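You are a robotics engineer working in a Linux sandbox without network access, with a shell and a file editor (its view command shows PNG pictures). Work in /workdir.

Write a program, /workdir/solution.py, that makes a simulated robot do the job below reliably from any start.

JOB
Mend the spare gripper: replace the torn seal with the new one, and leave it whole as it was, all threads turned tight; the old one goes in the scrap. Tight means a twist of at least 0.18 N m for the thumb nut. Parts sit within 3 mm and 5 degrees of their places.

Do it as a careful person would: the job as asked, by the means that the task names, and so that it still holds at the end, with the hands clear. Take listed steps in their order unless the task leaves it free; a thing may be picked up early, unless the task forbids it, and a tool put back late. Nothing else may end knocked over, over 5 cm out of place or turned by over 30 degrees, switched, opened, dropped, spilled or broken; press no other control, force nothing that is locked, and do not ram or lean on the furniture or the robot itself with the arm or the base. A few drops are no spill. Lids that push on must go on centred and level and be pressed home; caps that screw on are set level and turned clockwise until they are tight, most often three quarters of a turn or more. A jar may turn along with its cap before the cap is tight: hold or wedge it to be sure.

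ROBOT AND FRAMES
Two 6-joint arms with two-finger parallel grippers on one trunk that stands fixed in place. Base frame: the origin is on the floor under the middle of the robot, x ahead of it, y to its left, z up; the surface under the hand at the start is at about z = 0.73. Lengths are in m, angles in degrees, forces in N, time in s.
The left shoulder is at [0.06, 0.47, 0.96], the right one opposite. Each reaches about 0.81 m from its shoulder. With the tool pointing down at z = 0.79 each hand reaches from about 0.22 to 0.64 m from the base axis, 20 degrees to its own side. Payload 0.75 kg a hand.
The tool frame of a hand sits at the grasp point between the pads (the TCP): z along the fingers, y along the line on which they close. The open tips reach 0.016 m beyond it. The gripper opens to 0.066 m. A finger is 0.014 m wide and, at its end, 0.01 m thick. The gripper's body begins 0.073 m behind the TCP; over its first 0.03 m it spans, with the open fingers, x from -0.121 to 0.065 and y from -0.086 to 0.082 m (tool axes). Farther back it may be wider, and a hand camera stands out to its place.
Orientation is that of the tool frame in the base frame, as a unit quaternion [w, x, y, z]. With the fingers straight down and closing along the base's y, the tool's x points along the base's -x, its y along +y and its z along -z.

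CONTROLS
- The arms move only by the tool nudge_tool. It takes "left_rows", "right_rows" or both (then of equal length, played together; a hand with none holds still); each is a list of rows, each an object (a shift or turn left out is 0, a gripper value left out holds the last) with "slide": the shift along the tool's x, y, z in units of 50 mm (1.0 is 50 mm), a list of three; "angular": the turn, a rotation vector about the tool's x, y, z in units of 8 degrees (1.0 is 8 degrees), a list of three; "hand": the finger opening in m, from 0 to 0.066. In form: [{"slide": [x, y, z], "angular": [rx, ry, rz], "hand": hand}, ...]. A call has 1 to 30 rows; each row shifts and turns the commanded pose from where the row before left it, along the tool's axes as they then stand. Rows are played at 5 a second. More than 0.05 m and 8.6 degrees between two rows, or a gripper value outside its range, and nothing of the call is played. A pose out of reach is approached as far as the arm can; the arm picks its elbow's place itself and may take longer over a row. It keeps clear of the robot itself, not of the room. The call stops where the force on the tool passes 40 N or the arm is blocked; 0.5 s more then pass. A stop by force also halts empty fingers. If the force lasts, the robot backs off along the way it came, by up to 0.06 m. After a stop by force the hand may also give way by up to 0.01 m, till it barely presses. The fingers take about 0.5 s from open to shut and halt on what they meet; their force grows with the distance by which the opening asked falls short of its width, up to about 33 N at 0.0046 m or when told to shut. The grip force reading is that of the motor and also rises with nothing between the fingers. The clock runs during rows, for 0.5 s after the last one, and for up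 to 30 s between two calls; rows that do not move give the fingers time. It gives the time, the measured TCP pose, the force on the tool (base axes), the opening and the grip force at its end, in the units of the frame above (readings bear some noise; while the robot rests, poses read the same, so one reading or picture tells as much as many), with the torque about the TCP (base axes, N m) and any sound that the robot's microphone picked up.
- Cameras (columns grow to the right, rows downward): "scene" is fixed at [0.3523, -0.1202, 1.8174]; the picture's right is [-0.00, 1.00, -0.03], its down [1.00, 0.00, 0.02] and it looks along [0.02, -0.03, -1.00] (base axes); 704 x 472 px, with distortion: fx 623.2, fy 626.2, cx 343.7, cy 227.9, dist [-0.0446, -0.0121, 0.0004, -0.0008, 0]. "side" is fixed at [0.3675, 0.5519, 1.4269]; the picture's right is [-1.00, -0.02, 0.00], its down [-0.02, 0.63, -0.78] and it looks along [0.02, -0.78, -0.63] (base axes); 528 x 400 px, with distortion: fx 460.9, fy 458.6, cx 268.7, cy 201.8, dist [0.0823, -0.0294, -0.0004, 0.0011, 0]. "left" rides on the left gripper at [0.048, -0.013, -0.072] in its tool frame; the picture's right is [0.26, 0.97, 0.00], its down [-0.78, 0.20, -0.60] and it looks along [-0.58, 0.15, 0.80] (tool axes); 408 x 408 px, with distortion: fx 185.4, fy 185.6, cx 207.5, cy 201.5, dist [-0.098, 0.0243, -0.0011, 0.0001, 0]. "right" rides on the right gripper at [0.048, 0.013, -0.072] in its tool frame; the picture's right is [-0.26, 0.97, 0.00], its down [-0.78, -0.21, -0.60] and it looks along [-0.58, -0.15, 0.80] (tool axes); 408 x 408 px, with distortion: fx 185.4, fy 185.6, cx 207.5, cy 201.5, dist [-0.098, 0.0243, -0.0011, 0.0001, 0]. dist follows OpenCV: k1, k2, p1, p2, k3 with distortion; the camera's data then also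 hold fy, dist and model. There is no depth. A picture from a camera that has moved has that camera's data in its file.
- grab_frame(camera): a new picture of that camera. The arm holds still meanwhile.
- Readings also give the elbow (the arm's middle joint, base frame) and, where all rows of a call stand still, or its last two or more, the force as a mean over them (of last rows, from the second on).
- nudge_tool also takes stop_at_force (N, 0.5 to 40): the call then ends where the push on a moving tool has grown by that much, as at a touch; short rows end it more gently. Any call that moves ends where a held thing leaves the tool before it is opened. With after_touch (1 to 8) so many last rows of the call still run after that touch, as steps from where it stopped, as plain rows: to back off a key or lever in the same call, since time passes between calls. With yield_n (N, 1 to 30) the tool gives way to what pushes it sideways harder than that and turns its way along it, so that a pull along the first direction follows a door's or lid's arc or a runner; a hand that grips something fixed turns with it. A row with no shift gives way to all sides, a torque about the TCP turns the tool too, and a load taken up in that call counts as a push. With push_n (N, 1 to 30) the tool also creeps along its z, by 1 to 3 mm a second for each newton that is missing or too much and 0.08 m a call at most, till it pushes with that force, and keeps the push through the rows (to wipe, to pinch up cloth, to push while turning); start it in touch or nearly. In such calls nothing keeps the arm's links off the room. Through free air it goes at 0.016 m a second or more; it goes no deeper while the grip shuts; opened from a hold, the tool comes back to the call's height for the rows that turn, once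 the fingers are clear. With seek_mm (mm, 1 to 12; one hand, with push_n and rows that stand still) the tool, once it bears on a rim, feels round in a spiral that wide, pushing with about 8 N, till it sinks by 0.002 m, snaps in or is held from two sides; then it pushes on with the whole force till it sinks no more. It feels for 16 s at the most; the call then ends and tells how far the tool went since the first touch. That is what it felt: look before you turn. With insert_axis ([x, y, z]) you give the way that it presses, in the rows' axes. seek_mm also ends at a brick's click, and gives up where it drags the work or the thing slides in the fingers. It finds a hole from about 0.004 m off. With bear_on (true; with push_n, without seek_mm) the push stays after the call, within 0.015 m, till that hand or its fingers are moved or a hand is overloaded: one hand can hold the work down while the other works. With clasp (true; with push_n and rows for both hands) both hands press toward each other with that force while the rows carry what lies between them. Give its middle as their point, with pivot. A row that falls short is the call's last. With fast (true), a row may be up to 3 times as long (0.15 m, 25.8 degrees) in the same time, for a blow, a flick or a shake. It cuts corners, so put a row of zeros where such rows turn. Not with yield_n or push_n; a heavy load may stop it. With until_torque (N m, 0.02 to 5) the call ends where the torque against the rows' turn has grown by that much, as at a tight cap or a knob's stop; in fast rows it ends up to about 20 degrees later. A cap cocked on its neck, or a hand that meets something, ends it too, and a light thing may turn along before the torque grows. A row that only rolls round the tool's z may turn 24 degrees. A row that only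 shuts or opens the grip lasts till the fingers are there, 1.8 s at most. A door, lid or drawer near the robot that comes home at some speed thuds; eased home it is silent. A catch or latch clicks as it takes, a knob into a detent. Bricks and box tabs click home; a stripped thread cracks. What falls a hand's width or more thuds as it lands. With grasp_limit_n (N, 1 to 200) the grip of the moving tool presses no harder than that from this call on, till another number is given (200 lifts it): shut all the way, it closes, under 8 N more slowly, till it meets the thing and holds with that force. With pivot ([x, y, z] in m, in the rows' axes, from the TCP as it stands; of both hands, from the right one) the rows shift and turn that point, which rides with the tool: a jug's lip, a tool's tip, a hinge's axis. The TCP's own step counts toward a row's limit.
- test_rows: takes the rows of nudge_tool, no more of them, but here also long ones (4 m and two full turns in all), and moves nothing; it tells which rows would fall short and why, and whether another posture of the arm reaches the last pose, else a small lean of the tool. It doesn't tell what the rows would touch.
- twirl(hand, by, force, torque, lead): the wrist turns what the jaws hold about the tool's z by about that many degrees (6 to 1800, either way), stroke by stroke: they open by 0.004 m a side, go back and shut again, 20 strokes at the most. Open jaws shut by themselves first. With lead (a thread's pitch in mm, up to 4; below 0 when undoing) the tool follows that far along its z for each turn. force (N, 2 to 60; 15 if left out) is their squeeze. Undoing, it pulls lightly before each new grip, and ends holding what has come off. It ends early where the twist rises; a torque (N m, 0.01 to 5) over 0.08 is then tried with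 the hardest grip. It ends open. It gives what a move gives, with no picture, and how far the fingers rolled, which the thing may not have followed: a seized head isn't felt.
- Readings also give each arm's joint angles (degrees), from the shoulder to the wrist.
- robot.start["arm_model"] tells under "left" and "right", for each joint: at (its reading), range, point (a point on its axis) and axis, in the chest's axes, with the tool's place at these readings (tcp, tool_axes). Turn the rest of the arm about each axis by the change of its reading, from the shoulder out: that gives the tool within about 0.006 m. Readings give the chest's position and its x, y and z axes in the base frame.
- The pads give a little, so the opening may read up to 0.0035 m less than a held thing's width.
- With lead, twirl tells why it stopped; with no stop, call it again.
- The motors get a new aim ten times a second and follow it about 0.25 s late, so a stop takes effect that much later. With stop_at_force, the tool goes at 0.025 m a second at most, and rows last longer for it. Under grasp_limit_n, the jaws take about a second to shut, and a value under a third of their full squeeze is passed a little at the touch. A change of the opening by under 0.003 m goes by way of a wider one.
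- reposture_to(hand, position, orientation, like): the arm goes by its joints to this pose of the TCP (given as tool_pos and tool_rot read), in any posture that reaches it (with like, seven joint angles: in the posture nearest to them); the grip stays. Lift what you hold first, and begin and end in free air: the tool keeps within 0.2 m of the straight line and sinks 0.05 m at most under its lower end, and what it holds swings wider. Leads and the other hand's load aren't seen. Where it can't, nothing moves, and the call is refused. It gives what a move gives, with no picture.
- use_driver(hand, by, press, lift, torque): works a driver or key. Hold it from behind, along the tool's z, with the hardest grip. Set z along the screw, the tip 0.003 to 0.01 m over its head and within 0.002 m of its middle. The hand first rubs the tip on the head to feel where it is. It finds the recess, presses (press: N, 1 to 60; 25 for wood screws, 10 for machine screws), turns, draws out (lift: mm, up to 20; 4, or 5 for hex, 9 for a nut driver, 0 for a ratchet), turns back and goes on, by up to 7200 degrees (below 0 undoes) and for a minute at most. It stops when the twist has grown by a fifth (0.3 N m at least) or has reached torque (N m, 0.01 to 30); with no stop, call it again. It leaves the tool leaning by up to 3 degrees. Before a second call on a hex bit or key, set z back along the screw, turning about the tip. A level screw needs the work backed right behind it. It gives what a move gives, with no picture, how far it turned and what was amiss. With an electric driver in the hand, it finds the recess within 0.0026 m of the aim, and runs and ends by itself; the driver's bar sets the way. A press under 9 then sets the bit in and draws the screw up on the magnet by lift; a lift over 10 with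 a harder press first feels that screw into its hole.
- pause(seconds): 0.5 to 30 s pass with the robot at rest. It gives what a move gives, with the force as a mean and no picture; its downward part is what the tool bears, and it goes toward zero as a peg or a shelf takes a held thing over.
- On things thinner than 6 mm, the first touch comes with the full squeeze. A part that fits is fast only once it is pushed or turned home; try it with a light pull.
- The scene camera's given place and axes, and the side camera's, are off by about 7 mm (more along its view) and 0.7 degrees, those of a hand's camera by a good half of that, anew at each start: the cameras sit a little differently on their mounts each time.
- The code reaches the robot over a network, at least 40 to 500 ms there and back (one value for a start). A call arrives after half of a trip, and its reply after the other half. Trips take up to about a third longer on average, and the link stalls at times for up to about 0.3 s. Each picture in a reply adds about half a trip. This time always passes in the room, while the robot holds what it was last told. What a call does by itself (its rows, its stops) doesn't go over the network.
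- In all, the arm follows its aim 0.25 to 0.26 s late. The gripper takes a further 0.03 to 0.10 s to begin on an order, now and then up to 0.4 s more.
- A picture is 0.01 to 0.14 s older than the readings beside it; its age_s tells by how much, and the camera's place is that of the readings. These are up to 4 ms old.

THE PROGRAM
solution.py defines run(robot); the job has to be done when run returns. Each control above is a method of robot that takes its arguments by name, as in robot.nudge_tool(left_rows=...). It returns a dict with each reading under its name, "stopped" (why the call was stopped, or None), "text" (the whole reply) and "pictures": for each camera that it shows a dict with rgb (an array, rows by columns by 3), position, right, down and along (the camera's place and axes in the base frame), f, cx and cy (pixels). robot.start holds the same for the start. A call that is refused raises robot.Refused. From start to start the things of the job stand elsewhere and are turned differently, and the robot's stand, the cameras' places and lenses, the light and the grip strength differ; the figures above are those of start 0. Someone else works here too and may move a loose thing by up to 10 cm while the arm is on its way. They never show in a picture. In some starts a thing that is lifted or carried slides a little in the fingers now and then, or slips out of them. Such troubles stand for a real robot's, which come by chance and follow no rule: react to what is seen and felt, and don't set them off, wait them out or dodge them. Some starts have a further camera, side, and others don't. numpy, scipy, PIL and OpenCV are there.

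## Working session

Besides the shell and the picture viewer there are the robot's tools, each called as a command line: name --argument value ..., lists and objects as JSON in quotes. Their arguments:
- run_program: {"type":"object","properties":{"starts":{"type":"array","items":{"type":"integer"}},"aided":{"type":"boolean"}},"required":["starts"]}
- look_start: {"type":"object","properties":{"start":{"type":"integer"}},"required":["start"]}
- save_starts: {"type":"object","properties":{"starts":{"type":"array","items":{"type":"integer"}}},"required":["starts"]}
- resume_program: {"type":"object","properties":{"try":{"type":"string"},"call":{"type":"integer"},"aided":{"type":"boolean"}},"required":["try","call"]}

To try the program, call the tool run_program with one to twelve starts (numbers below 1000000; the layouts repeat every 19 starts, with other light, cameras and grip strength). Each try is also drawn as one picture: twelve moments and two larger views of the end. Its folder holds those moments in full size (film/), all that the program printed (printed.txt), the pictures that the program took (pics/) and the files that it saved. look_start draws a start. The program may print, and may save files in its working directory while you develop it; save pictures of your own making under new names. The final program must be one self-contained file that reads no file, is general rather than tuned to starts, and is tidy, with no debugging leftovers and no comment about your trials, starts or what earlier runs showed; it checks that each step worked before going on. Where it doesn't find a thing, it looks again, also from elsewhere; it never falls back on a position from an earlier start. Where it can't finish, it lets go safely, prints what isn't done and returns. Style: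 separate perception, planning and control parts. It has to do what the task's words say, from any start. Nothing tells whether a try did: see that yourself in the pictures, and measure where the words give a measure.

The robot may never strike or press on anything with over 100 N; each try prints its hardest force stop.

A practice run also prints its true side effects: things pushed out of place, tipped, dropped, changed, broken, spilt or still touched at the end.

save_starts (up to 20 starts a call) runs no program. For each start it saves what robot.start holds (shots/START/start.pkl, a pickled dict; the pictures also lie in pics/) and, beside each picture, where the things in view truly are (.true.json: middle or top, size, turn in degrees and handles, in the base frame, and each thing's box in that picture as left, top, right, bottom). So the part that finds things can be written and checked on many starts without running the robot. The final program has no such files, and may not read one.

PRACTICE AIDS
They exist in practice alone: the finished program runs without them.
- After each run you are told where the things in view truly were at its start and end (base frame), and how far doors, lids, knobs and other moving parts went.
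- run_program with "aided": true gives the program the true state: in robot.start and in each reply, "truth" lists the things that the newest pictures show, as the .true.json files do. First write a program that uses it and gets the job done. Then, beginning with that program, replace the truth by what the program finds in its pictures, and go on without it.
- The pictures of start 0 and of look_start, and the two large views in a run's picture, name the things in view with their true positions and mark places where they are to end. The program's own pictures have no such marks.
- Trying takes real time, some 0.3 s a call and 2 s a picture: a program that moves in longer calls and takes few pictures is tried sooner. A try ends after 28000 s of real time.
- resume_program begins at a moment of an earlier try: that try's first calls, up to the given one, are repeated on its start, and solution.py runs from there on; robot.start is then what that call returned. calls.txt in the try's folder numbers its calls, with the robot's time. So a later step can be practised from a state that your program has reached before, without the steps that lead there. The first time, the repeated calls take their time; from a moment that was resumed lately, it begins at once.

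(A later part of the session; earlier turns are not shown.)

```bash
cd /workdir && cat src/c_models.py src/d_world.py; cat devlog.py
```

```text
# ----------------------------------------------------------------------------
# Perception: what the things look like
# ----------------------------------------------------------------------------
# Every thing has its frame in the middle of its underside, with its length along y.

BODY_TOP, SEAL_THICK, PLATE_THICK = 112 * MM, 10 * MM, 9 * MM
PLATE_TOP = BODY_TOP + SEAL_THICK + PLATE_THICK
BODY_UNDER = 52.7 * MM
STUD_Y, STUD_RADIUS, STUD_TOP = 63 * MM, 2.9 * MM, 142.5 * MM
POST_Y, POST_HALF, POST_TOP, SLOT_Y = 24 * MM, 5.9 * MM, 148.8 * MM, 26.95 * MM
NUT_RADIUS, NUT_HIGH, NUT_NECK, NUT_COLLAR, NUT_TRAVEL = 12.15 * MM, 16 * MM, 7 * MM, 4 * MM, 6.2 * MM
NUT_THREAD = 6.2 * 2 * np.pi
FINGER_Y, FINGER_SOCKET, FINGER_HIGH = 24.4 * MM, 26.2 * MM, 78.5 * MM
BLOCK_HIGH, TRAY_FLOOR = 14 * MM, 3.5 * MM
TABLE = 0.73
TIP_REACH = 16 * MM
OPEN = 0.066


def jaws_shape(width):
    """The robot's own fingers in the tool's frame, with the edges that the hand's camera sees."""
    shape = Shape()
    for side in (1, -1):
        def at(x, y, z):
            return mm(x, side * y, z) + (0, side * width / 2, 0)
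        near, far, inner, back = at(8.6, 0, 15.6), at(-1.7, 0, 15.6), at(-23.1, 5.75, -45), at(14.3, 14.6, -15)
        facing = (0.5, 0, -1)
        shape.line(near, far, facing, facing, outward=(0, -side, 0), look=DARK, pitch=1 * MM)
        shape.line(far, inner, facing, facing, outward=(0, -side, 0), look=DARK, pitch=1.5 * MM)
        shape.line(near, back, facing, facing, outward=(1, 0, 0), look=DARK, pitch=1.5 * MM)
        shape.solid([near, far, inner, at(-28, 7, -60), at(18, 24, -33), at(20, 7, -60), at(22, 36, -50),
                     at(-20, 36, -50), at(22, 30, -68), at(-28, 30, -68)])
    return shape.done()


def finger_shape():
    shape = Shape()
    shape.block(mm(-12.9, -12), mm(12.9, 12), 0, FINGER_SOCKET)
    shape.block(mm(-10, -12.2), mm(10, 7.8), FINGER_SOCKET, FINGER_HIGH, top=(mm(-10, -12.2), mm(10, -4.2)), edges="ts")
    shape.block(mm(-8.6, -14.9), mm(8.6, -12.2), 50.2 * MM, 78.1 * MM, look=RED, outline_only=True, pitch=1.5 * MM)
    return shape.done()


def nut_shape():
    shape = Shape()
    for height, up in ((NUT_HIGH, 1), (NUT_COLLAR, -1)):
        shape.circle((0, 0, height), NUT_RADIUS, up, look=YELLOW, outline_only=True)
    for height, up, bore in ((NUT_HIGH, 1, 3.1 * MM), (0, -1, 3.5 * MM)):
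        shape.circle((0, 0, height), bore, up, hole=True, look=NAVY, count=12)
    for angle in np.arange(16) * np.pi / 8:
        ridge, before, after = (rot((0, 0, angle + part * np.pi / 16))[:, 0] for part in (0, -1, 1))
        shape.line(NUT_RADIUS * ridge + (0, 0, NUT_COLLAR), NUT_RADIUS * ridge + (0, 0, NUT_HIGH), before, after,
                   look=YELLOW, outline_only=True)
    shape.circle((0, 0, 0), NUT_NECK, -1, count=20)
    shape.cylinder((0, 0), NUT_RADIUS, NUT_COLLAR, NUT_HIGH)
    shape.cylinder((0, 0), NUT_NECK, 0, NUT_COLLAR)
    return shape.done()


def slab_shape(half, thick, look, hole_look):
    """A cover plate or a seal, with two slots and two holes."""
    shape = Shape()
    if look == ANY:
        shape.block(-half, half, 0, thick, edges="t")
    else:
        shape.block(-half, half, 0, thick, look=look, outline_only=True)
    for end in (1, -1):
        shape.opening((0, end * SLOT_Y, thick), 7.7 * MM, 17.1 * MM, look=hole_look, pitch=1.5 * MM)
        shape.circle((0, end * STUD_Y, thick), 4.1 * MM, 1, hole=True, look=hole_look, count=20)
    return shape.done()


def stand_shape():
    """The foot and the body of the spare gripper."""
    shape = Shape()
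    shape.block(mm(-50.5, -70.5), mm(50.5, 70.5), 0, 5.4 * MM, edges="tb", look=NAVY, outline_only=True)
    shape.block(mm(-23.5, -74.6), mm(23.5, 74.6), BODY_UNDER, BODY_TOP - 2 * MM, outline_only=True)
    for end in (1, -1):
        post = np.array([0, end * POST_Y])
        shape.block(post - POST_HALF, post + POST_HALF, BODY_TOP, POST_TOP, edges="t", pitch=1.5 * MM)
        shape.circle((0, end * STUD_Y, STUD_TOP - 1.3 * MM), STUD_RADIUS, 1, outline_only=True, count=12)
        shape.cylinder((0, end * STUD_Y), STUD_RADIUS, BODY_TOP, STUD_TOP - 1.3 * MM)
        shape.solid(box(12 * MM, 11 * MM, 0, 5 * MM, (0, end * 82 * MM)))
    shape.cylinder((0, 0), 31 * MM, 5 * MM, 22 * MM)
    shape.cylinder((0, 0), 24 * MM, 22 * MM, 53 * MM)
    return shape.done()


def tray_shape():
    shape = Shape()
    shape.block(mm(-60, -105), mm(60, 105), 0, 30 * MM, edges="tb", look=RED, outline_only=True, pitch=4 * MM)
    return shape.done()


def is_blue(lab):
    return lab[..., 2] < -26


def is_olive(lab):
    return (lab[..., 2] > 11) & (lab[..., 1] < 0)


def is_brass(lab):
    """Brass, also where a highlight bleaches it."""
    return ((lab[..., 2] > 15) & (np.abs(lab[..., 1] - 4) < 14)) | ((lab[..., 0] > 92) & (lab[..., 2] > 3))


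def is_red(lab):
    return lab[..., 1] > 22


def is_pale(lab):
    return (np.hypot(lab[..., 1], lab[..., 2]) < 15) & (lab[..., 0] > 22)


class Kind:
    """A sort of thing: its shape, the colour that a share of some points on it shows, its symmetry and the ways in
    which it can lie."""

    def __init__(self, shape, colour, skin, symmetry, share=0.5, falls=(), leans=(), body=None):
        self.shape, self.colour, self.skin, self.symmetry, self.share = shape, colour, skin, symmetry, share
        self.body = body or shape.corners
        self.hull = np.concatenate(self.body)
        self.middle = (self.hull.min(0) + self.hull.max(0)) / 2
        self.radius = np.linalg.norm((self.hull - self.middle)[:, :2], axis=1).max()
        self.slab = self.radius > 0.05
        self.alike = [turn(z=2 * np.pi * k / symmetry) for k in range(symmetry)]
        self.rests = [self.resting(angles) for angles in [(0, 0), *falls]]
        self.leans = [self.resting(angles) for angles in leans]

    def resting(self, angles):
        """The pose that is turned so about x and y, has its middle over the origin and touches the ground."""
        T = turn(*np.array(angles) * DEG)
        return shift(*-apply(T, self.middle)[:2], -apply(T, self.hull)[:, 2].min()) @ T

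    def turned(self, rest):
        """The rest at each turn about the upright that looks different, in steps fine enough for a sweep."""
        period = 2 * np.pi / (self.symmetry if abs(rest[2, 2]) > 0.999 else 1)
        stride = min(15 * DEG, 9 * MM / np.linalg.norm(apply(rest, self.hull)[:, :2], axis=1).max())
        return [turn(z=yaw) @ rest for yaw in np.arange(-period / 2, period / 2, stride)]


SLAB_LEANS = [(14, 0), (28, 0), (45, 0), (62, 0), (0, 25), (0, 50), (0, 75), (12, 25), (12, -25)]
SLAB_SKIN = lattice(mm(-18, 18), mm(-66, -44, -22, 0, 22, 44, 66), [PLATE_THICK])
PLATE = Kind(slab_shape(mm(27.8, 77.7), PLATE_THICK, ANY, DARK), is_pale, SLAB_SKIN, 2, leans=SLAB_LEANS)
NEW_SEAL = Kind(slab_shape(mm(27, 77), SEAL_THICK, BLUE, YELLOW), is_blue, SLAB_SKIN, 2, leans=SLAB_LEANS)
TORN_SEAL = Kind(slab_shape(mm(27, 77), SEAL_THICK, YELLOW, ANY), is_olive, SLAB_SKIN, 2, leans=SLAB_LEANS)
NUT = Kind(nut_shape(), is_brass, lattice(mm(-6, 6), mm(-6, 6), mm(7, 13)), 24, falls=[(90, 0), (180, 0)],
           leans=[(155, 0), (25, 0)])
NUT_REVERSED = shift(z=NUT_HIGH + NUT_COLLAR) @ FLIP
FINGER_SKIN = np.r_[lattice(mm(-10, 10), mm(-8, 0, 8), mm(7, 19)), lattice(mm(-6, 0, 6), mm(-9, -6), mm(77))]
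FINGER = Kind(finger_shape(), is_pale, FINGER_SKIN, 1, share=0.15,
              falls=[(0, 90), (0, -90), (87, 0), (-107, 0)], leans=[(25, 0), (-25, 0), (0, 25), (0, -25)])
TRAY = Kind(tray_shape(), is_red, lattice(mm(-50, -25, 0, 25, 50), mm(*range(-90, 91, 30)), [TRAY_FLOOR]), 2,
            body=[box(1.5 * MM, 105 * MM, 0, 30 * MM, mm(x, 0)) for x in (-58.5, 58.5)] +
                 [box(60 * MM, 1.5 * MM, 0, 30 * MM, mm(0, y)) for y in (-103.5, 103.5)])
TRAY_BOTTOM = box(60 * MM, 105 * MM, 0, TRAY_FLOOR)
BLOCK = [box(17 * MM, 60 * MM, 0, BLOCK_HIGH)]
STAND = stand_shape()


# ----------------------------------------------------------------------------
# Perception: what lies where on the bench
# ----------------------------------------------------------------------------

CELL = TopView.CELL
MAP_LOW, MAP_HIGH = np.array([0.1, -0.8]), np.array([0.8, 0.8])
MAP_SHAPE = tuple(np.ceil((MAP_HIGH - MAP_LOW) / CELL - 1e-6).astype(int))


def cells(points):
    """Rows and columns of the bench's map under the points."""
    index = np.round((points[..., :2] - MAP_LOW) / CELL).astype(int)
    return np.clip(index[..., 0], 0, MAP_SHAPE[0] - 1), np.clip(index[..., 1], 0, MAP_SHAPE[1] - 1)


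def map_pixels(points):
    return ((points[:, :2] - MAP_LOW) / CELL)[:, ::-1]


def paint(image, pixels, value, margin):
    """Fills the hull of the pixels, grown by the margin."""
    angles = np.arange(8) * np.pi / 4
    grown = np.clip(pixels, -3000, 3000)[:, None] + margin / CELL * np.c_[np.cos(angles), np.sin(angles)]
    cv2.fillConvexPoly(image, cv2.convexHull(np.round(16 * grown.reshape(-1, 2)).astype(np.int32)), value, shift=4)


def covers(corners, point):
    """Whether a convex piece, seen from above, covers a point."""
    return cv2.pointPolygonTest(cv2.convexHull(np.float32(corners[:, :2])), tuple(point[:2]), False) >= 0


class Thing:
    """A loose thing or a part of the spare gripper. `loose` is its pose in the spare gripper's frame, if it is
    known to lie off its seat."""

    def __init__(self, name, kind, seat=None, seated=False):
        self.name, self.kind, self.seat = name, kind, seat
        self.seated = self.fast = seated
        self.turned = NUT_THREAD * (kind is NUT)
        self.loose = self.last_seen = self.spot = None
        self.tried = []


class Bench:
    """The spare gripper, the loose things and the bare table between them."""

    def __init__(self, calibration):
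        self.calibration = calibration
        ends = (1, -1)
        self.fingers = [Thing("finger", FINGER, upright((0, end * FINGER_Y, PLATE_TOP + MM), (end < 0) * np.pi), True)
                        for end in ends]
        self.nuts = [Thing("thumb nut", NUT, shift(0, end * STUD_Y, PLATE_TOP), True) for end in ends]
        self.plate = Thing("cover plate", PLATE, shift(z=BODY_TOP + SEAL_THICK), True)
        self.torn = Thing("torn seal", TORN_SEAL, shift(z=BODY_TOP), True)
        self.seal = Thing("new seal", NEW_SEAL, shift(z=BODY_TOP))
        self.tray = Thing("scrap tray", TRAY)
        self.things = [*self.fingers, *self.nuts, self.plate, self.torn, self.seal, self.tray]
        self.block = None
        self.seen, self.plain, self.bare, self.inland = np.zeros((4, *MAP_SHAPE), bool)
        self.strange, self.spare_margins = np.zeros(MAP_SHAPE, np.float32), 2

    @property
    def stand(self):
        return self.calibration.stand()

    @property
    def level(self):
        return self.stand[2, 3]

    def seat_of(self, thing):
        """Where a part sits on the spare gripper; a nut that is not screwed down sits on the stud's tip."""
        return shift(z=NUT_TRAVEL * (thing.kind is NUT and not thing.fast)) @ thing.seat

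    def where(self, thing):
        """A thing's pose in the base frame, or None if it is not known."""
        T = self.seat_of(thing) if thing.seated else thing.loose
        return None if T is None else self.stand @ T

    def note(self, thing, T):
        """Takes in where a thing was seen."""
        thing.seated = thing.seat is not None and self.sits(thing, T)
        T = shift(z=self.level - T[2, 3]) @ T if thing is self.tray else T
        thing.loose, thing.last_seen = None if thing.seated else inv(self.stand) @ T, T[:3, 3]
        thing.fast &= thing.seated
        if thing is self.seal and tilt_of(T) < 3 * DEG and abs(T[2, 3] - self.level - BLOCK_HIGH) < 6 * MM:
            self.block = upright((*thing.loose[:2, 3], 0), yaw_of(thing.loose))

    def lose(self, thing, near):
        thing.seated = thing.fast = False
        thing.loose, thing.last_seen, thing.turned = None, near, 0.0

    def sits(self, thing, T):
        """Whether a part at this pose is on its seat."""
        off, kind = inv(self.stand @ self.seat_of(thing)) @ T, thing.kind
        miss = min(np.linalg.norm(apply(off @ alike, kind.hull) - kind.hull, axis=1).max() for alike in kind.alike)
        return miss < (5 if kind.slab else 8) * MM

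    def taken(self, thing, T):
        """Whether a pose is that of the thing's twin, or lies deep in something that is not part of the job."""
        middle = apply(T, thing.kind.middle)
        twins = [self.where(other) for other in self.things if other.kind is thing.kind and other is not thing]
        return self.strange[cells(middle)] > 0.06 or any(
            np.linalg.norm(apply(twin, thing.kind.middle) - middle) < 18 * MM for twin in twins if twin is not None)

    def ground(self, point, without):
        """The level of whatever lies next under a point."""
        tray = [] if self.tray.loose is None else [apply(self.where(self.tray), TRAY_BOTTOM)]
        return max([self.level] + [corners[:, 2].max() for corners in self.solids(without) + tray
                                   if corners[:, 2].max() < point[2] and covers(corners, point)])

    def height_of(self, thing):
        """How far a thing's lowest point is over the table."""
        return apply(self.where(thing), thing.kind.hull)[:, 2].min() - self.level

    def in_tray(self, thing):
        """The share of a thing's corners that lie within the tray's walls."""
        corners = apply(inv(self.where(self.tray)) @ self.where(thing), thing.kind.hull)
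        return np.mean(np.all(np.abs(corners[:, :2]) < TRAY.hull.max(0)[:2] + 2 * MM, 1))

    def assembly(self, without=None):
        """The shape of the spare gripper as it is now."""
        shape = Shape().include(STAND)
        for thing in self.things:
            if thing.seated and thing is not without:
                shape.include(thing.kind.shape, self.seat_of(thing))
        return shape.done()

    def solids(self, without=None):
        """The corners, in the base frame, of each convex piece of what is known to stand on the table."""
        placed = [(self.stand, STAND.corners), (None if self.block is None else self.stand @ self.block, BLOCK)]
        placed += [(self.where(thing), thing.kind.body) for thing in self.things if thing is not without]
        return [apply(T, corners) for T, body in placed if T is not None for corners in body]

    def outlines(self):
        return [*self.solids(), apply(self.where(self.tray), TRAY.hull)]

    def add_view(self, top):
        """Notes where a picture shows the bare table, and where it shows something that is not known."""
        light, colour = top.lab[..., 0], np.hypot(top.lab[..., 1], top.lab[..., 2])
        steep = np.sqrt(np.sum(top.dx ** 2 + top.dy ** 2, 2))
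        near = top.valid & (top.grain < 4.5 * MM)
        known = np.zeros(MAP_SHAPE, np.uint8)
        for corners in self.outlines():
            paint(known, top.project(apply(inv(top.camera), corners)), 1, 12 * MM)
        robot = cv2.dilate(cv2.morphologyEx(np.uint8(light < 36), cv2.MORPH_OPEN, disc(3)), disc(5))
        plain = cv2.erode(np.uint8(near & (light > 40) & (colour < 9) & (steep < 1.6)), disc(2))
        _, labels, stats, _ = cv2.connectedComponentsWithStats(cv2.morphologyEx(plain, cv2.MORPH_OPEN, disc(7)))
        wide = stats[:, cv2.CC_STAT_AREA] * CELL ** 2 > 0.09 ** 2
        self.plain |= cv2.dilate(np.uint8(wide[labels] & (labels > 0)), disc(2)) > 0
        self.seen |= cv2.erode(np.uint8(near), disc(3)).astype(bool) & (known == 0) & (robot == 0)
        labels = cv2.connectedComponents(np.uint8(self.plain | (known > 0)))[1]
        self.bare |= self.plain & (labels == np.bincount(labels[self.plain], minlength=1).argmax())

    def chart(self, tops):
        """Maps the table. Right beside the known things it is taken to be bare, though they hide or shade it."""
        for top in tops:
            self.add_view(top)
        self.strange = self.strange_heights()
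        inland, beside = np.zeros((2, *MAP_SHAPE), np.uint8)
        if self.bare.any():
            paint(inland, np.argwhere(self.bare)[::7, ::-1], 1, 0)
        for corners in self.outlines():
            paint(beside, map_pixels(corners), 1, 35 * MM)
        self.inland = cv2.erode(inland, disc(15 * MM / CELL)) > 0
        self.bare |= self.inland & (beside > 0) & (self.strange == 0)

    def shun(self, point):
        """Nothing is to be put down near this point any more."""
        near = np.zeros(MAP_SHAPE, np.uint8)
        paint(near, map_pixels(point[None]), 1, 20 * MM)
        self.bare &= near == 0

    def pare(self):
        """Gives up some of the margin by which the strange things were at first taken to be larger than they look."""
        if self.spare_margins:
            self.strange = np.maximum(0.96 * self.strange - 12 * MM, 0)
            self.spare_margins -= 1

    def strange_heights(self):
        """Heights for whatever else covers the table, taken to rise steeply from where the bare table ends."""
        strange = cv2.morphologyEx(np.uint8(self.seen & ~self.bare), cv2.MORPH_OPEN, disc(8))
        strange = cv2.morphologyEx(strange, cv2.MORPH_CLOSE, disc(25)) & ~self.bare
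        depth = cv2.distanceTransform(cv2.dilate(strange, disc(3)), cv2.DIST_L2, 5)
        large = cv2.morphologyEx(strange, cv2.MORPH_OPEN, np.ones((35, 35), np.uint8))
        run = np.cumsum(large, 0, np.float32)
        behind = run - np.maximum.accumulate(np.where(large, 0, run), 0)
        return np.minimum(2.2 * CELL * np.maximum(depth, behind), 0.28)


import pickle as _pickle, os as _os, time as _time, traceback as _tb
np.set_printoptions(precision=2,suppress=True,linewidth=190)
def fmt(t): return '[%s | %s]'%(' '.join('%.1f'%(x/MM) for x in t[:3]),' '.join('%.1f'%(x/DEG) for x in t[3:]))
def fp(T): return 'None' if T is None else '(%.1f %.1f %.1f yaw %.0f tilt %.0f)'%(T[0,3]/MM,T[1,3]/MM,(T[2,3]-TABLE)/MM,yaw_of(T)/DEG,tilt_of(T)/DEG)
def ft(T):
    l,y=lean_and_yaw(T);return '(%.1f %.1f %.1f yaw %.0f lean %.0f)'%(T[0,3]/MM,T[1,3]/MM,(T[2,3]-TABLE)/MM,y/DEG,np.linalg.norm(l)/DEG)
_KINDS=('PLATE','NEW_SEAL','TORN_SEAL','NUT','FINGER','TRAY')
def _dump(obj,path,robot):
    G=globals()
    class P(_pickle.Pickler):
        def persistent_id(p,o):
            if o is robot: return ('robot',)
            if isinstance(o,type) and G.get(o.__name__) is o and o.__module__==Logged.__module__: return ('cls',o.__name__)
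            if isinstance(o,Kind): return ('cls',[k for k in _KINDS if G[k] is o][0])
    with open(path,'wb') as f: P(f).dump(obj)
def _load(path,robot):
    G=globals()
    class U(_pickle.Unpickler):
        def persistent_load(u,i): return robot if i[0]=='robot' else G[i[1]]
    return U(open(path,'rb')).load()
class Logged:
    def __init__(s, robot):
        s._r = robot; s.start = robot.start; s.Refused = robot.Refused; s.log = [("start", {}, s._strip(robot.start))]; s.calls=0; s.truth=robot.start.get('truth',[]); s.time=0; s.pics=0
    @staticmethod
    def _strip(r):
        r = dict(r)
        r["pictures"] = {c: {k: v for k, v in p.items() if k != "rgb"} for c, p in (r.get("pictures") or {}).items()}
        return r
    def __getattr__(s, name):
        def call(**kw):
            s.calls+=1; r = getattr(s._r, name)(**kw); s.time=r.get('time',s.time)
            s.log.append((name, kw, s._strip(r)))
            if name=='grab_frame': s.truth=r.get('truth',[]); s.pics+=1; s.raw=r['pictures'][kw['camera']]
            if r.get('stopped') or r.get('heard'): say('  !',r.get('stopped'),r.get('heard'))
            return r
        return call
    def note(s, kind, **kw):
        s.log.append((kind, kw, {}))
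    def save(s):
        _dump(s.log,"log.pkl",s)
    def checkpoint(s,name,obj):
        _dump((s.calls,obj),'ck_%s.pkl'%name,s); say('CHECKPOINT',name)
    def restore(s,path):
        s.calls,obj=_load(path,s)
        return obj
ROBOT=None
def say(*a):
    with open('dev.txt','a') as f: print('%4d %4.0f'%(ROBOT.calls,ROBOT.time) if ROBOT else '',*a,file=f)
def _after(cls,name,f):
    old=getattr(cls,name)
    def new(self,*a,**k):
        t=_time.process_time();n=ROBOT.calls if ROBOT else 0
        r=old(self,*a,**k);f(self,r,a,k,_time.process_time()-t,(ROBOT.calls if ROBOT else 0)-n);return r
    setattr(cls,name,new)
def _before(cls,name,f):
    old=getattr(cls,name)
    def new(self,*a,**k): f(self,a,k);return old(self,*a,**k)
    setattr(cls,name,new)
_TRUE={'finger':'gripper finger','new seal':'seal','scrap tray':'scrap tray'}
def _true(thing,T):
    if not ROBOT or T is None: return ''
    c=apply(T,thing.kind.middle);ts=[t for t in ROBOT.truth if t['name']==_TRUE.get(thing.name,thing.name) and 'centre' in t]
    if not ts: return ''
    t=min(ts,key=lambda t:np.linalg.norm(c-t['centre']));return 'true-bel %s tilt %s'%((t['centre']-c)/MM,t.get('tilt'))
_last={}
_refit=refit
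def refit(*a,**k):
    _last['fit']=f=_refit(*a,**k);_last.setdefault('all',[]).append(f);return f
def _fits():
    fs=[f for f in _last.pop('all',[]) if f]
    return ' '.join('m%.2f/n%.0f'%(f.match,f.count) for f in sorted(fs,key=lambda f:-f.score)[:3])
def _note(kind,view,**kw):
    if ROBOT: ROBOT.note(kind,pic=view.number,side=view.arm.side,q=view.q,mount=view.arm.mount,width=view.width_,camera=view.camera,**kw)
def _view(s,r,a,k,dt,n): s.number=ROBOT.pics if ROBOT else 0;s.width_=s.arm.width;s.raw=a[1]
_after(View,'__init__',_view)
_sight=Eyes.sight_stand
def sight_stand(s,view,*a,**k):
    before=inv(s.bench.stand)@view.camera@inv(view.arm.mount);t=_time.process_time();r=_sight(s,view,*a,**k);f=_last.get('fit')
    seen=inv(f.T)@inv(view.arm.mount) if f else before
    say('  stand p%d'%view.number,view.arm.side,r,_fits(),'innov',fmt(np.r_[seen[:3,3]-before[:3,3],rotvec(seen[:3,:3]@before[:3,:3].T)]),'%.1fs'%(_time.process_time()-t))
    _note('stand',view,ok=r,fit=f,on={i:(t.seated,t.fast) for i,t in enumerate(s.bench.things)},stand=s.bench.stand,held=view.arm.held and (view.arm.held.thing.name,view.arm.held.T));return r
Eyes.sight_stand=sight_stand
def _loc(s,r,a,k,dt,n):
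    say('  locate p%d'%a[0].number,a[1].name,fp(r),_fits(),fmt(gap(s.bench.where(a[1]),r)) if r is not None else 'expected '+fp(s.bench.where(a[1])),_true(a[1],r if r is not None else s.bench.where(a[1])))
    _note('locate',a[0],name=a[1].name,T=r,prior=s.bench.where(a[1]))
_after(Eyes,'locate',_loc)
def _search(s,r,a,k,dt,n):
    say('  search p%d'%a[0].number,a[1].name,a[4:],fp(r),_fits(),_true(a[1],r),'%.1fs'%dt);_note('search',a[0],name=a[1].name,T=r,centre=a[2],radius=a[3])
_after(Eyes,'search',_search)
_hold=Eyes.check_hold
def check_hold(s,view):
    h=view.arm.held;T=h.T;r=_hold(s,view);say('  hold p%d'%view.number,r,_fits(),fmt(gap(T,h.T)),_true(h.thing,view.arm.tool@h.T));_note('hold',view,name=h.thing.name,T=h.T,prior=T);return r
Eyes.check_hold=check_hold
def _settle(s,r,a,k,dt,n):
    p=a[1] if len(a)>1 else np.zeros(3)
    if n or not r: say('  settle',r,n,'miss',fmt(np.r_[apply(s.tool,p)-apply(a[0],p),rotvec(s.tool[:3,:3]@a[0][:3,:3].T)]))
_after(Arm,'settle',_settle)
def _state(tag):
    def f(s,r,a,k,dt,n): say('  '+tag,'%.1f'%(a[0]/MM),'tool',ft(s.tool),'part',fp(s.tool@s.held.T) if s.held else '','F',s.force,'w %.1f'%(s.width/MM))
    return f
for _n in ('sink','stir','grip'): _after(Arm,_n,_state(_n))
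_after(Arm,'roll',lambda s,r,a,k,dt,n:say('  roll %.0f'%(a[0]/DEG),'q5 %.0f'%(s.q[5]/DEG),'twist %.3f'%s.twist,ft(s.tool),'F',s.force,'w %.1f'%(s.width/MM)) if s.width<.03 else 0)
_after(Hands,'cross',lambda s,r,a,k,dt,n:say('  went',a[0].side,ft(a[0].tool),'miss',(a[0].tool[:3,3]-a[1][:3,3])/MM,'F',a[0].force))
_before(Hands,'let_go',lambda s,a,k:say('  let go',fp(a[0].tool@a[0].held.T),'F',a[0].force))
_before(Job,'bring',lambda s,a,k:(ROBOT.checkpoint('%02d'%(12-len(s.steps)),s),say('BRING',a[0].name,a[1])))
_plan_move=plan_move
def plan_move(*a):
    t=_time.process_time();p=_plan_move(*a)
    say(' plan',*((p.arm.side,'final' if p.final else '','cost %.2f'%p.cost,'from',fp(p.place),'tool',ft(p.tool),'to',fp(p.goal),'tool',ft(p.goal@inv(p.hold.T))) if p else ('NONE',)),'%.1fs'%(_time.process_time()-t));return p
_plan_push=plan_push
def plan_push(*a):
    t=_time.process_time();p=_plan_push(*a)
    say(' push',*((p[0].arm.side,'rake' if p[0].rake else type(p[0]).__name__,fp(a[0].where(a[2])),ft(p[1]),ft(p[2])) if p else ('NONE',)),'%.1fs'%(_time.process_time()-t));return p
_mend=Job.mend
def mend(s):
    try: _mend(s)
    except (Trouble,Missing): raise
    except Exception: say('>>> CRASH',_tb.format_exc());raise
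Job.mend=mend
_run=run
_print=print
def print(*a,**k):
    if 'file' in k: return _print(*a,**k)
    _print(*a,**k);say('>>>',*a)
def main(robot): _run(robot)
def resume(robot,path):
    job=robot.restore(path)
    for arm in job.arms: arm.reply=robot.start
    Job.__init__=lambda s,robot:s.__dict__.update(job.__dict__)
    Job.survey=lambda s:0
    _run(robot)
def run(robot):
    global ROBOT
    ROBOT=robot=Logged(robot)
    try: main(robot)
    except Exception: print(_tb.format_exc())
    finally: robot.save();say('END',robot.pics,'pictures')
```

```bash
cd /workdir && python3 - <<'E'
import cv2,numpy as np
ids=[167,170,172,174,177,179,181,184,191,194,196,198,201,203,206,209]
ims=[]
for i in ids:
    im=cv2.imread('runs/048_start156/pics/%03d_right.png'%i); cv2.putText(im,str(i),(5,20),0,0.7,(0,255,255),2); ims.append(im)
cv2.imwrite('tmp/m.png',np.vstack([np.hstack(ims[k:k+4]) for k in range(0,16,4)]))
ids=[213,216,220,222,226,229,231,235,238,240,242,245,248,251,253,256]
ims=[]
for i in ids:
    im=cv2.imread('runs/048_start156/pics/%03d_right.png'%i); cv2.putText(im,str(i),(5,20),0,0.7,(0,255,255),2); ims.append(im)
cv2.imwrite('tmp/m1.png',np.vstack([np.hstack(ims[k:k+4]) for k in range(0,16,4)]))
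E
```

```text
(no output)
```

View /workdir/tmp/m.png

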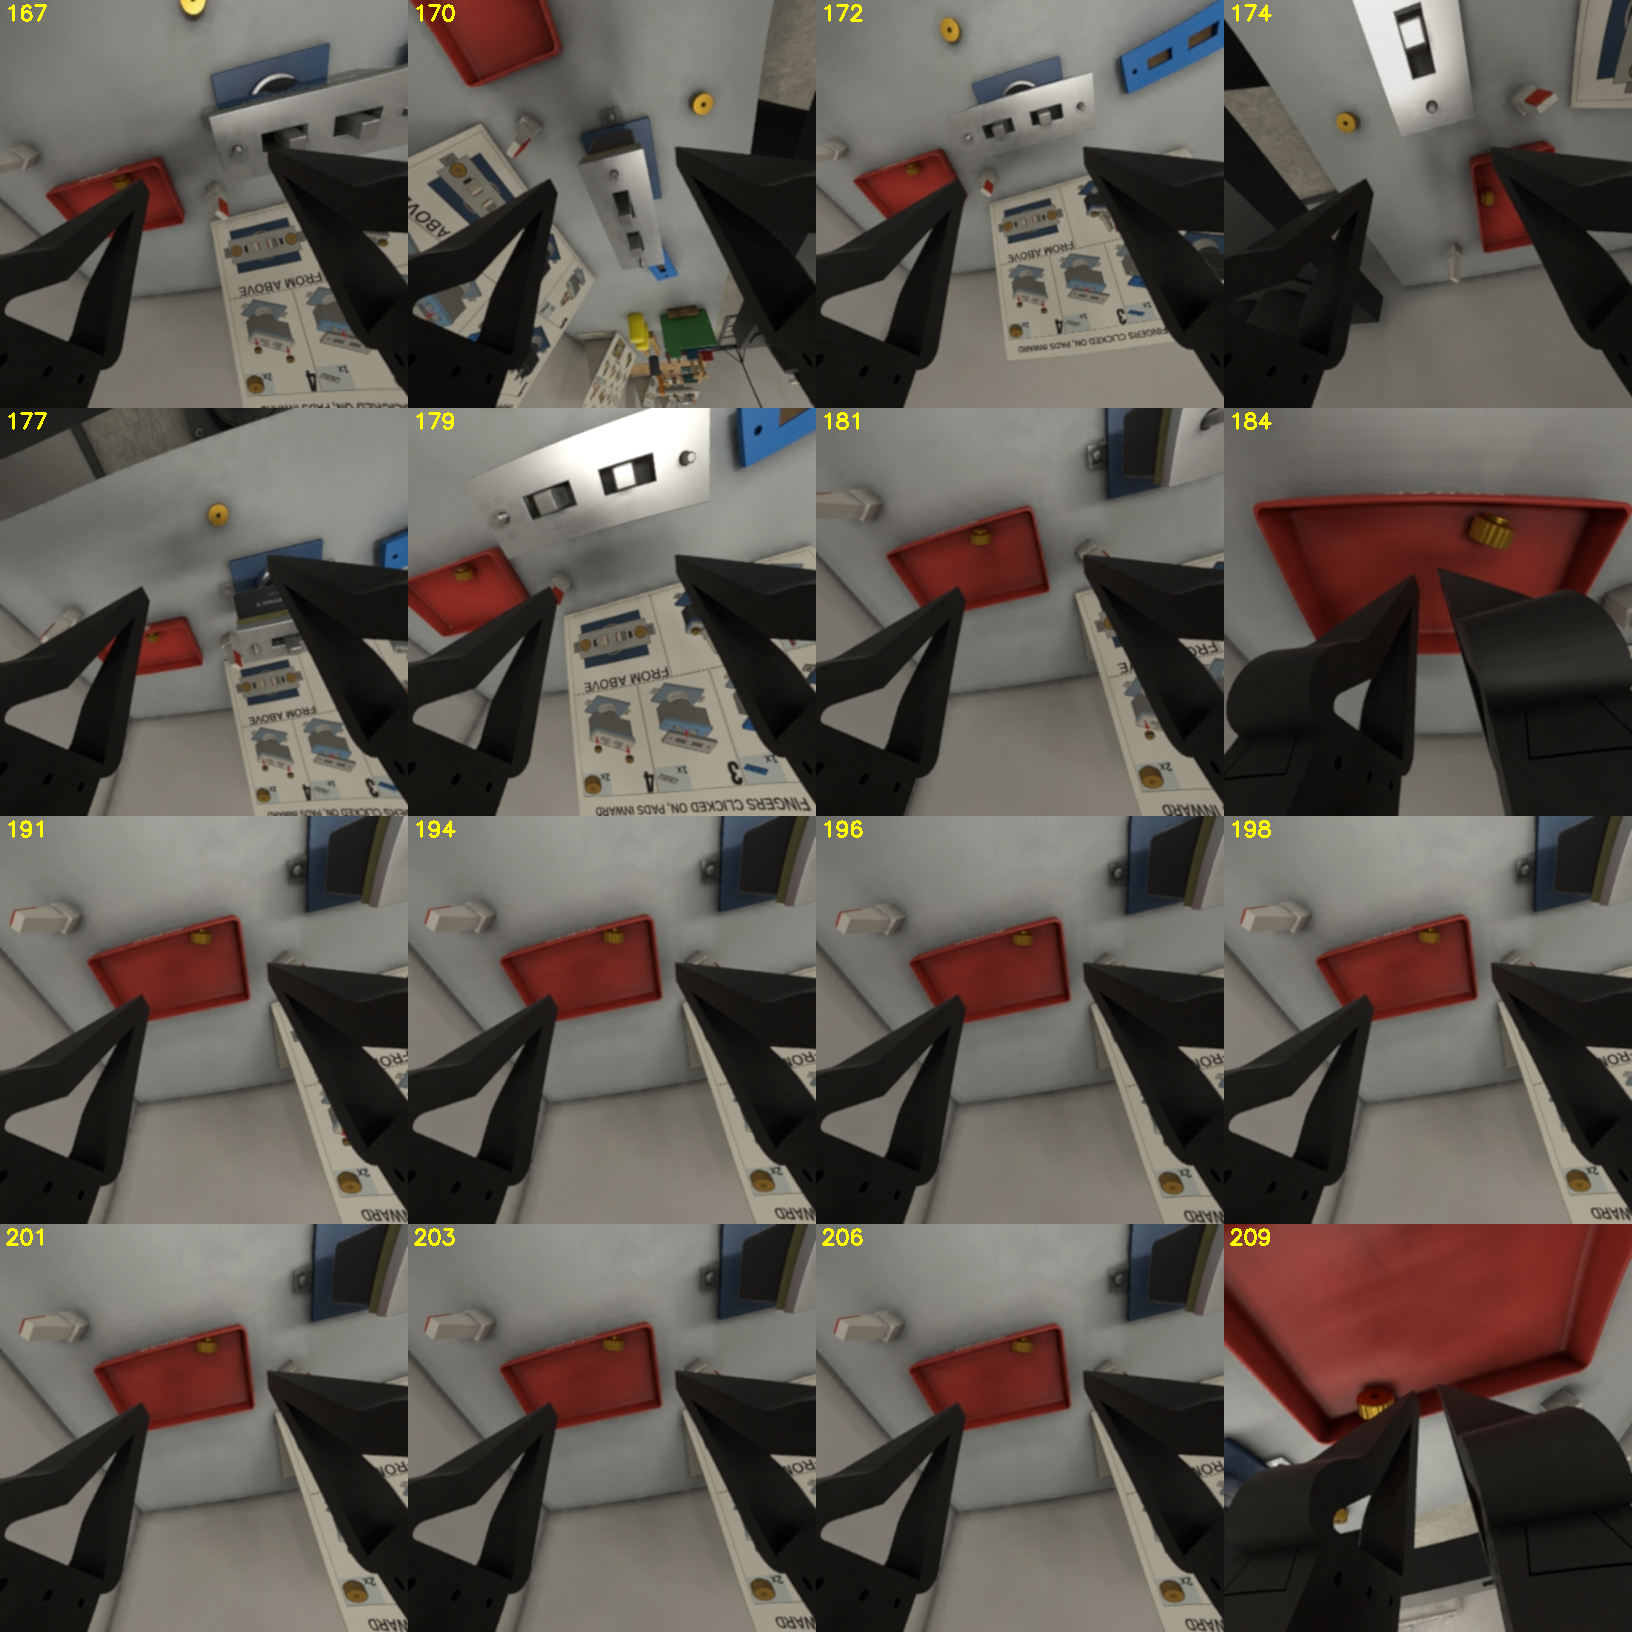

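View /workdir/tmp/m1.png

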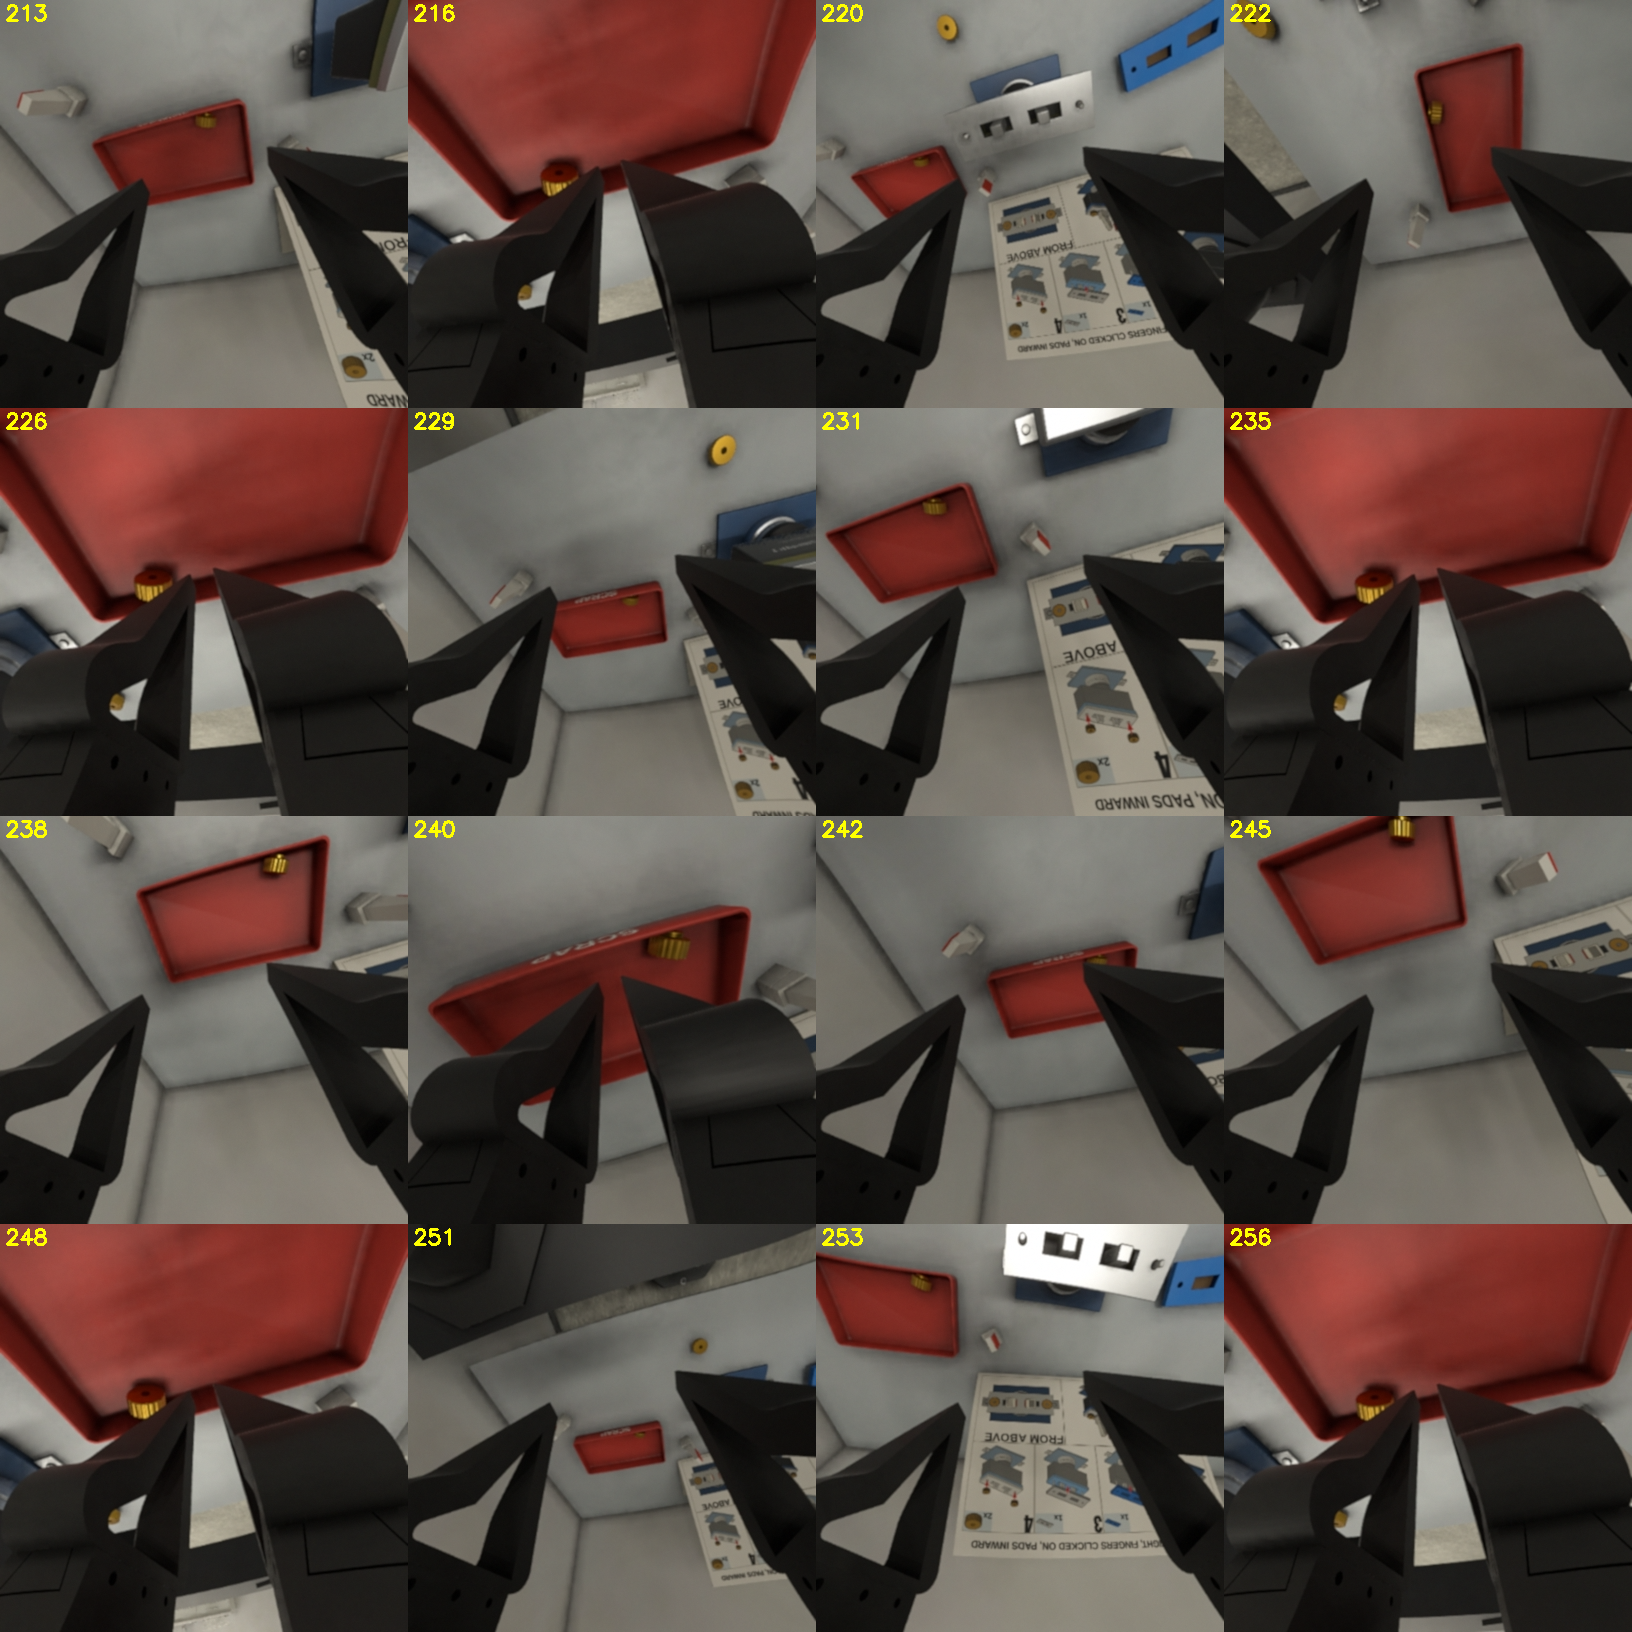

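```bash
cd /workdir && ls *.py *.sh && cat pv.py | head -40; ls runs/047_start148/ | head -30; for f in $(ls -t res*.py r*.py 2>/dev/null | head -3); do echo "== $f"; cat $f; done
```

```text
build.sh
calls.py
dev.py
devlog.py
e1.py
e10.py
e11.py
e12.py
e13.py
e14.py
e15.py
e16.py
e17.py
e18.py
e19.py
e2.py
e20.py
e21.py
e22.py
e23.py
e24.py
e25.py
e26.py
e3.py
e4.py
e5.py
e6.py
e7.py
e8.py
e9.py
ed.py
exp1.py
exp2.py
exp3.py
exp4.py
exp5.py
expbase.py
jfit.py
kin_dev.py
lg.sh
model_dev.py
mont.py
off.py
pv.py
solution.py
t1.py
t10.py
t11.py
t12.py
t12b.py
t13.py
t14.py
t15.py
t16.py
t17.py
t18.py
t19.py
t2.py
t20.py
t21.py
t22.py
t23.py
t24.py
t25.py
t26.py
t27.py
t28.py
t29.py
t3.py
t30.py
t31.py
t32.py
t33.py
t34.py
t35.py
t36.py
t37.py
t38.py
t39.py
t4.py
t40.py
t41.py
t42.py
t43.py
t44.py
t45.py
t46.py
t47.py
t48.py
t49.py
t5.py
t50.py
t51.py
t52.py
t6.py
t7.py
t8.py
t9.py
x_ck.py
x_ds.py
x_hook.py
x_lean.py
x_monkey.py
x_r.py
x_res.py
x_survey.py
"""usage: pv.py run cols size pN pN ... -> tmp/m.png with overlays of what was fitted"""
from dev import *
d=sys.argv[1];cols=int(sys.argv[2]);size=int(sys.argv[3])
log=load_run(d)
files=[list(r['pictures'].values())[0]['file'] for n,k,r in log if n=='grab_frame']
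KIND={'finger':FINGER,'thumb nut':NUT,'cover plate':PLATE,'torn seal':TORN_SEAL,'new seal':NEW_SEAL,'scrap tray':TRAY}
ims=[]
for p in sys.argv[4:]:
    zoom=p.endswith('z');p=int(p.rstrip('z'));pic=load_pic(files[p-1]);items=[]
    for name,kw,r in log:
        if name in('locate','search','hold') and kw['pic']==p:
            T=kw['T'] if kw['T'] is not None else kw.get('prior')
            if T is not None: items.append((KIND[kw['name']].shape,inv(kw['mount'] if name=='hold' else kw['camera'])@T,()))
    im=overlay(pic,items,size=size,box=None if zoom else (0,0,408,408)) if items else cv2.resize(pic.rgb[:,:,::-1],(size,size))
    im=np.pad(im[:size,:size],((0,max(0,size-im.shape[0])),(0,max(0,size-im.shape[1])),(0,0))).copy()
    cv2.putText(im,'p%d'%p,(5,20),0,.7,(0,255,255),2);ims.append(im)
while len(ims)%cols: ims.append(ims[0]*0)
cv2.imwrite('tmp/m.png',np.vstack([np.hstack(ims[i:i+cols]) for i in range(0,len(ims),cols)]))
calls.txt
ck_00.pkl
ck_01.pkl
ck_02.pkl
ck_03.pkl
ck_04.pkl
ck_05.pkl
ck_06.pkl
ck_07.pkl
ck_08.pkl
ck_09.pkl
ck_10.pkl
ck_11.pkl
dev.txt
film
film.png
log.pkl
pics
printed.txt
solution.py
```

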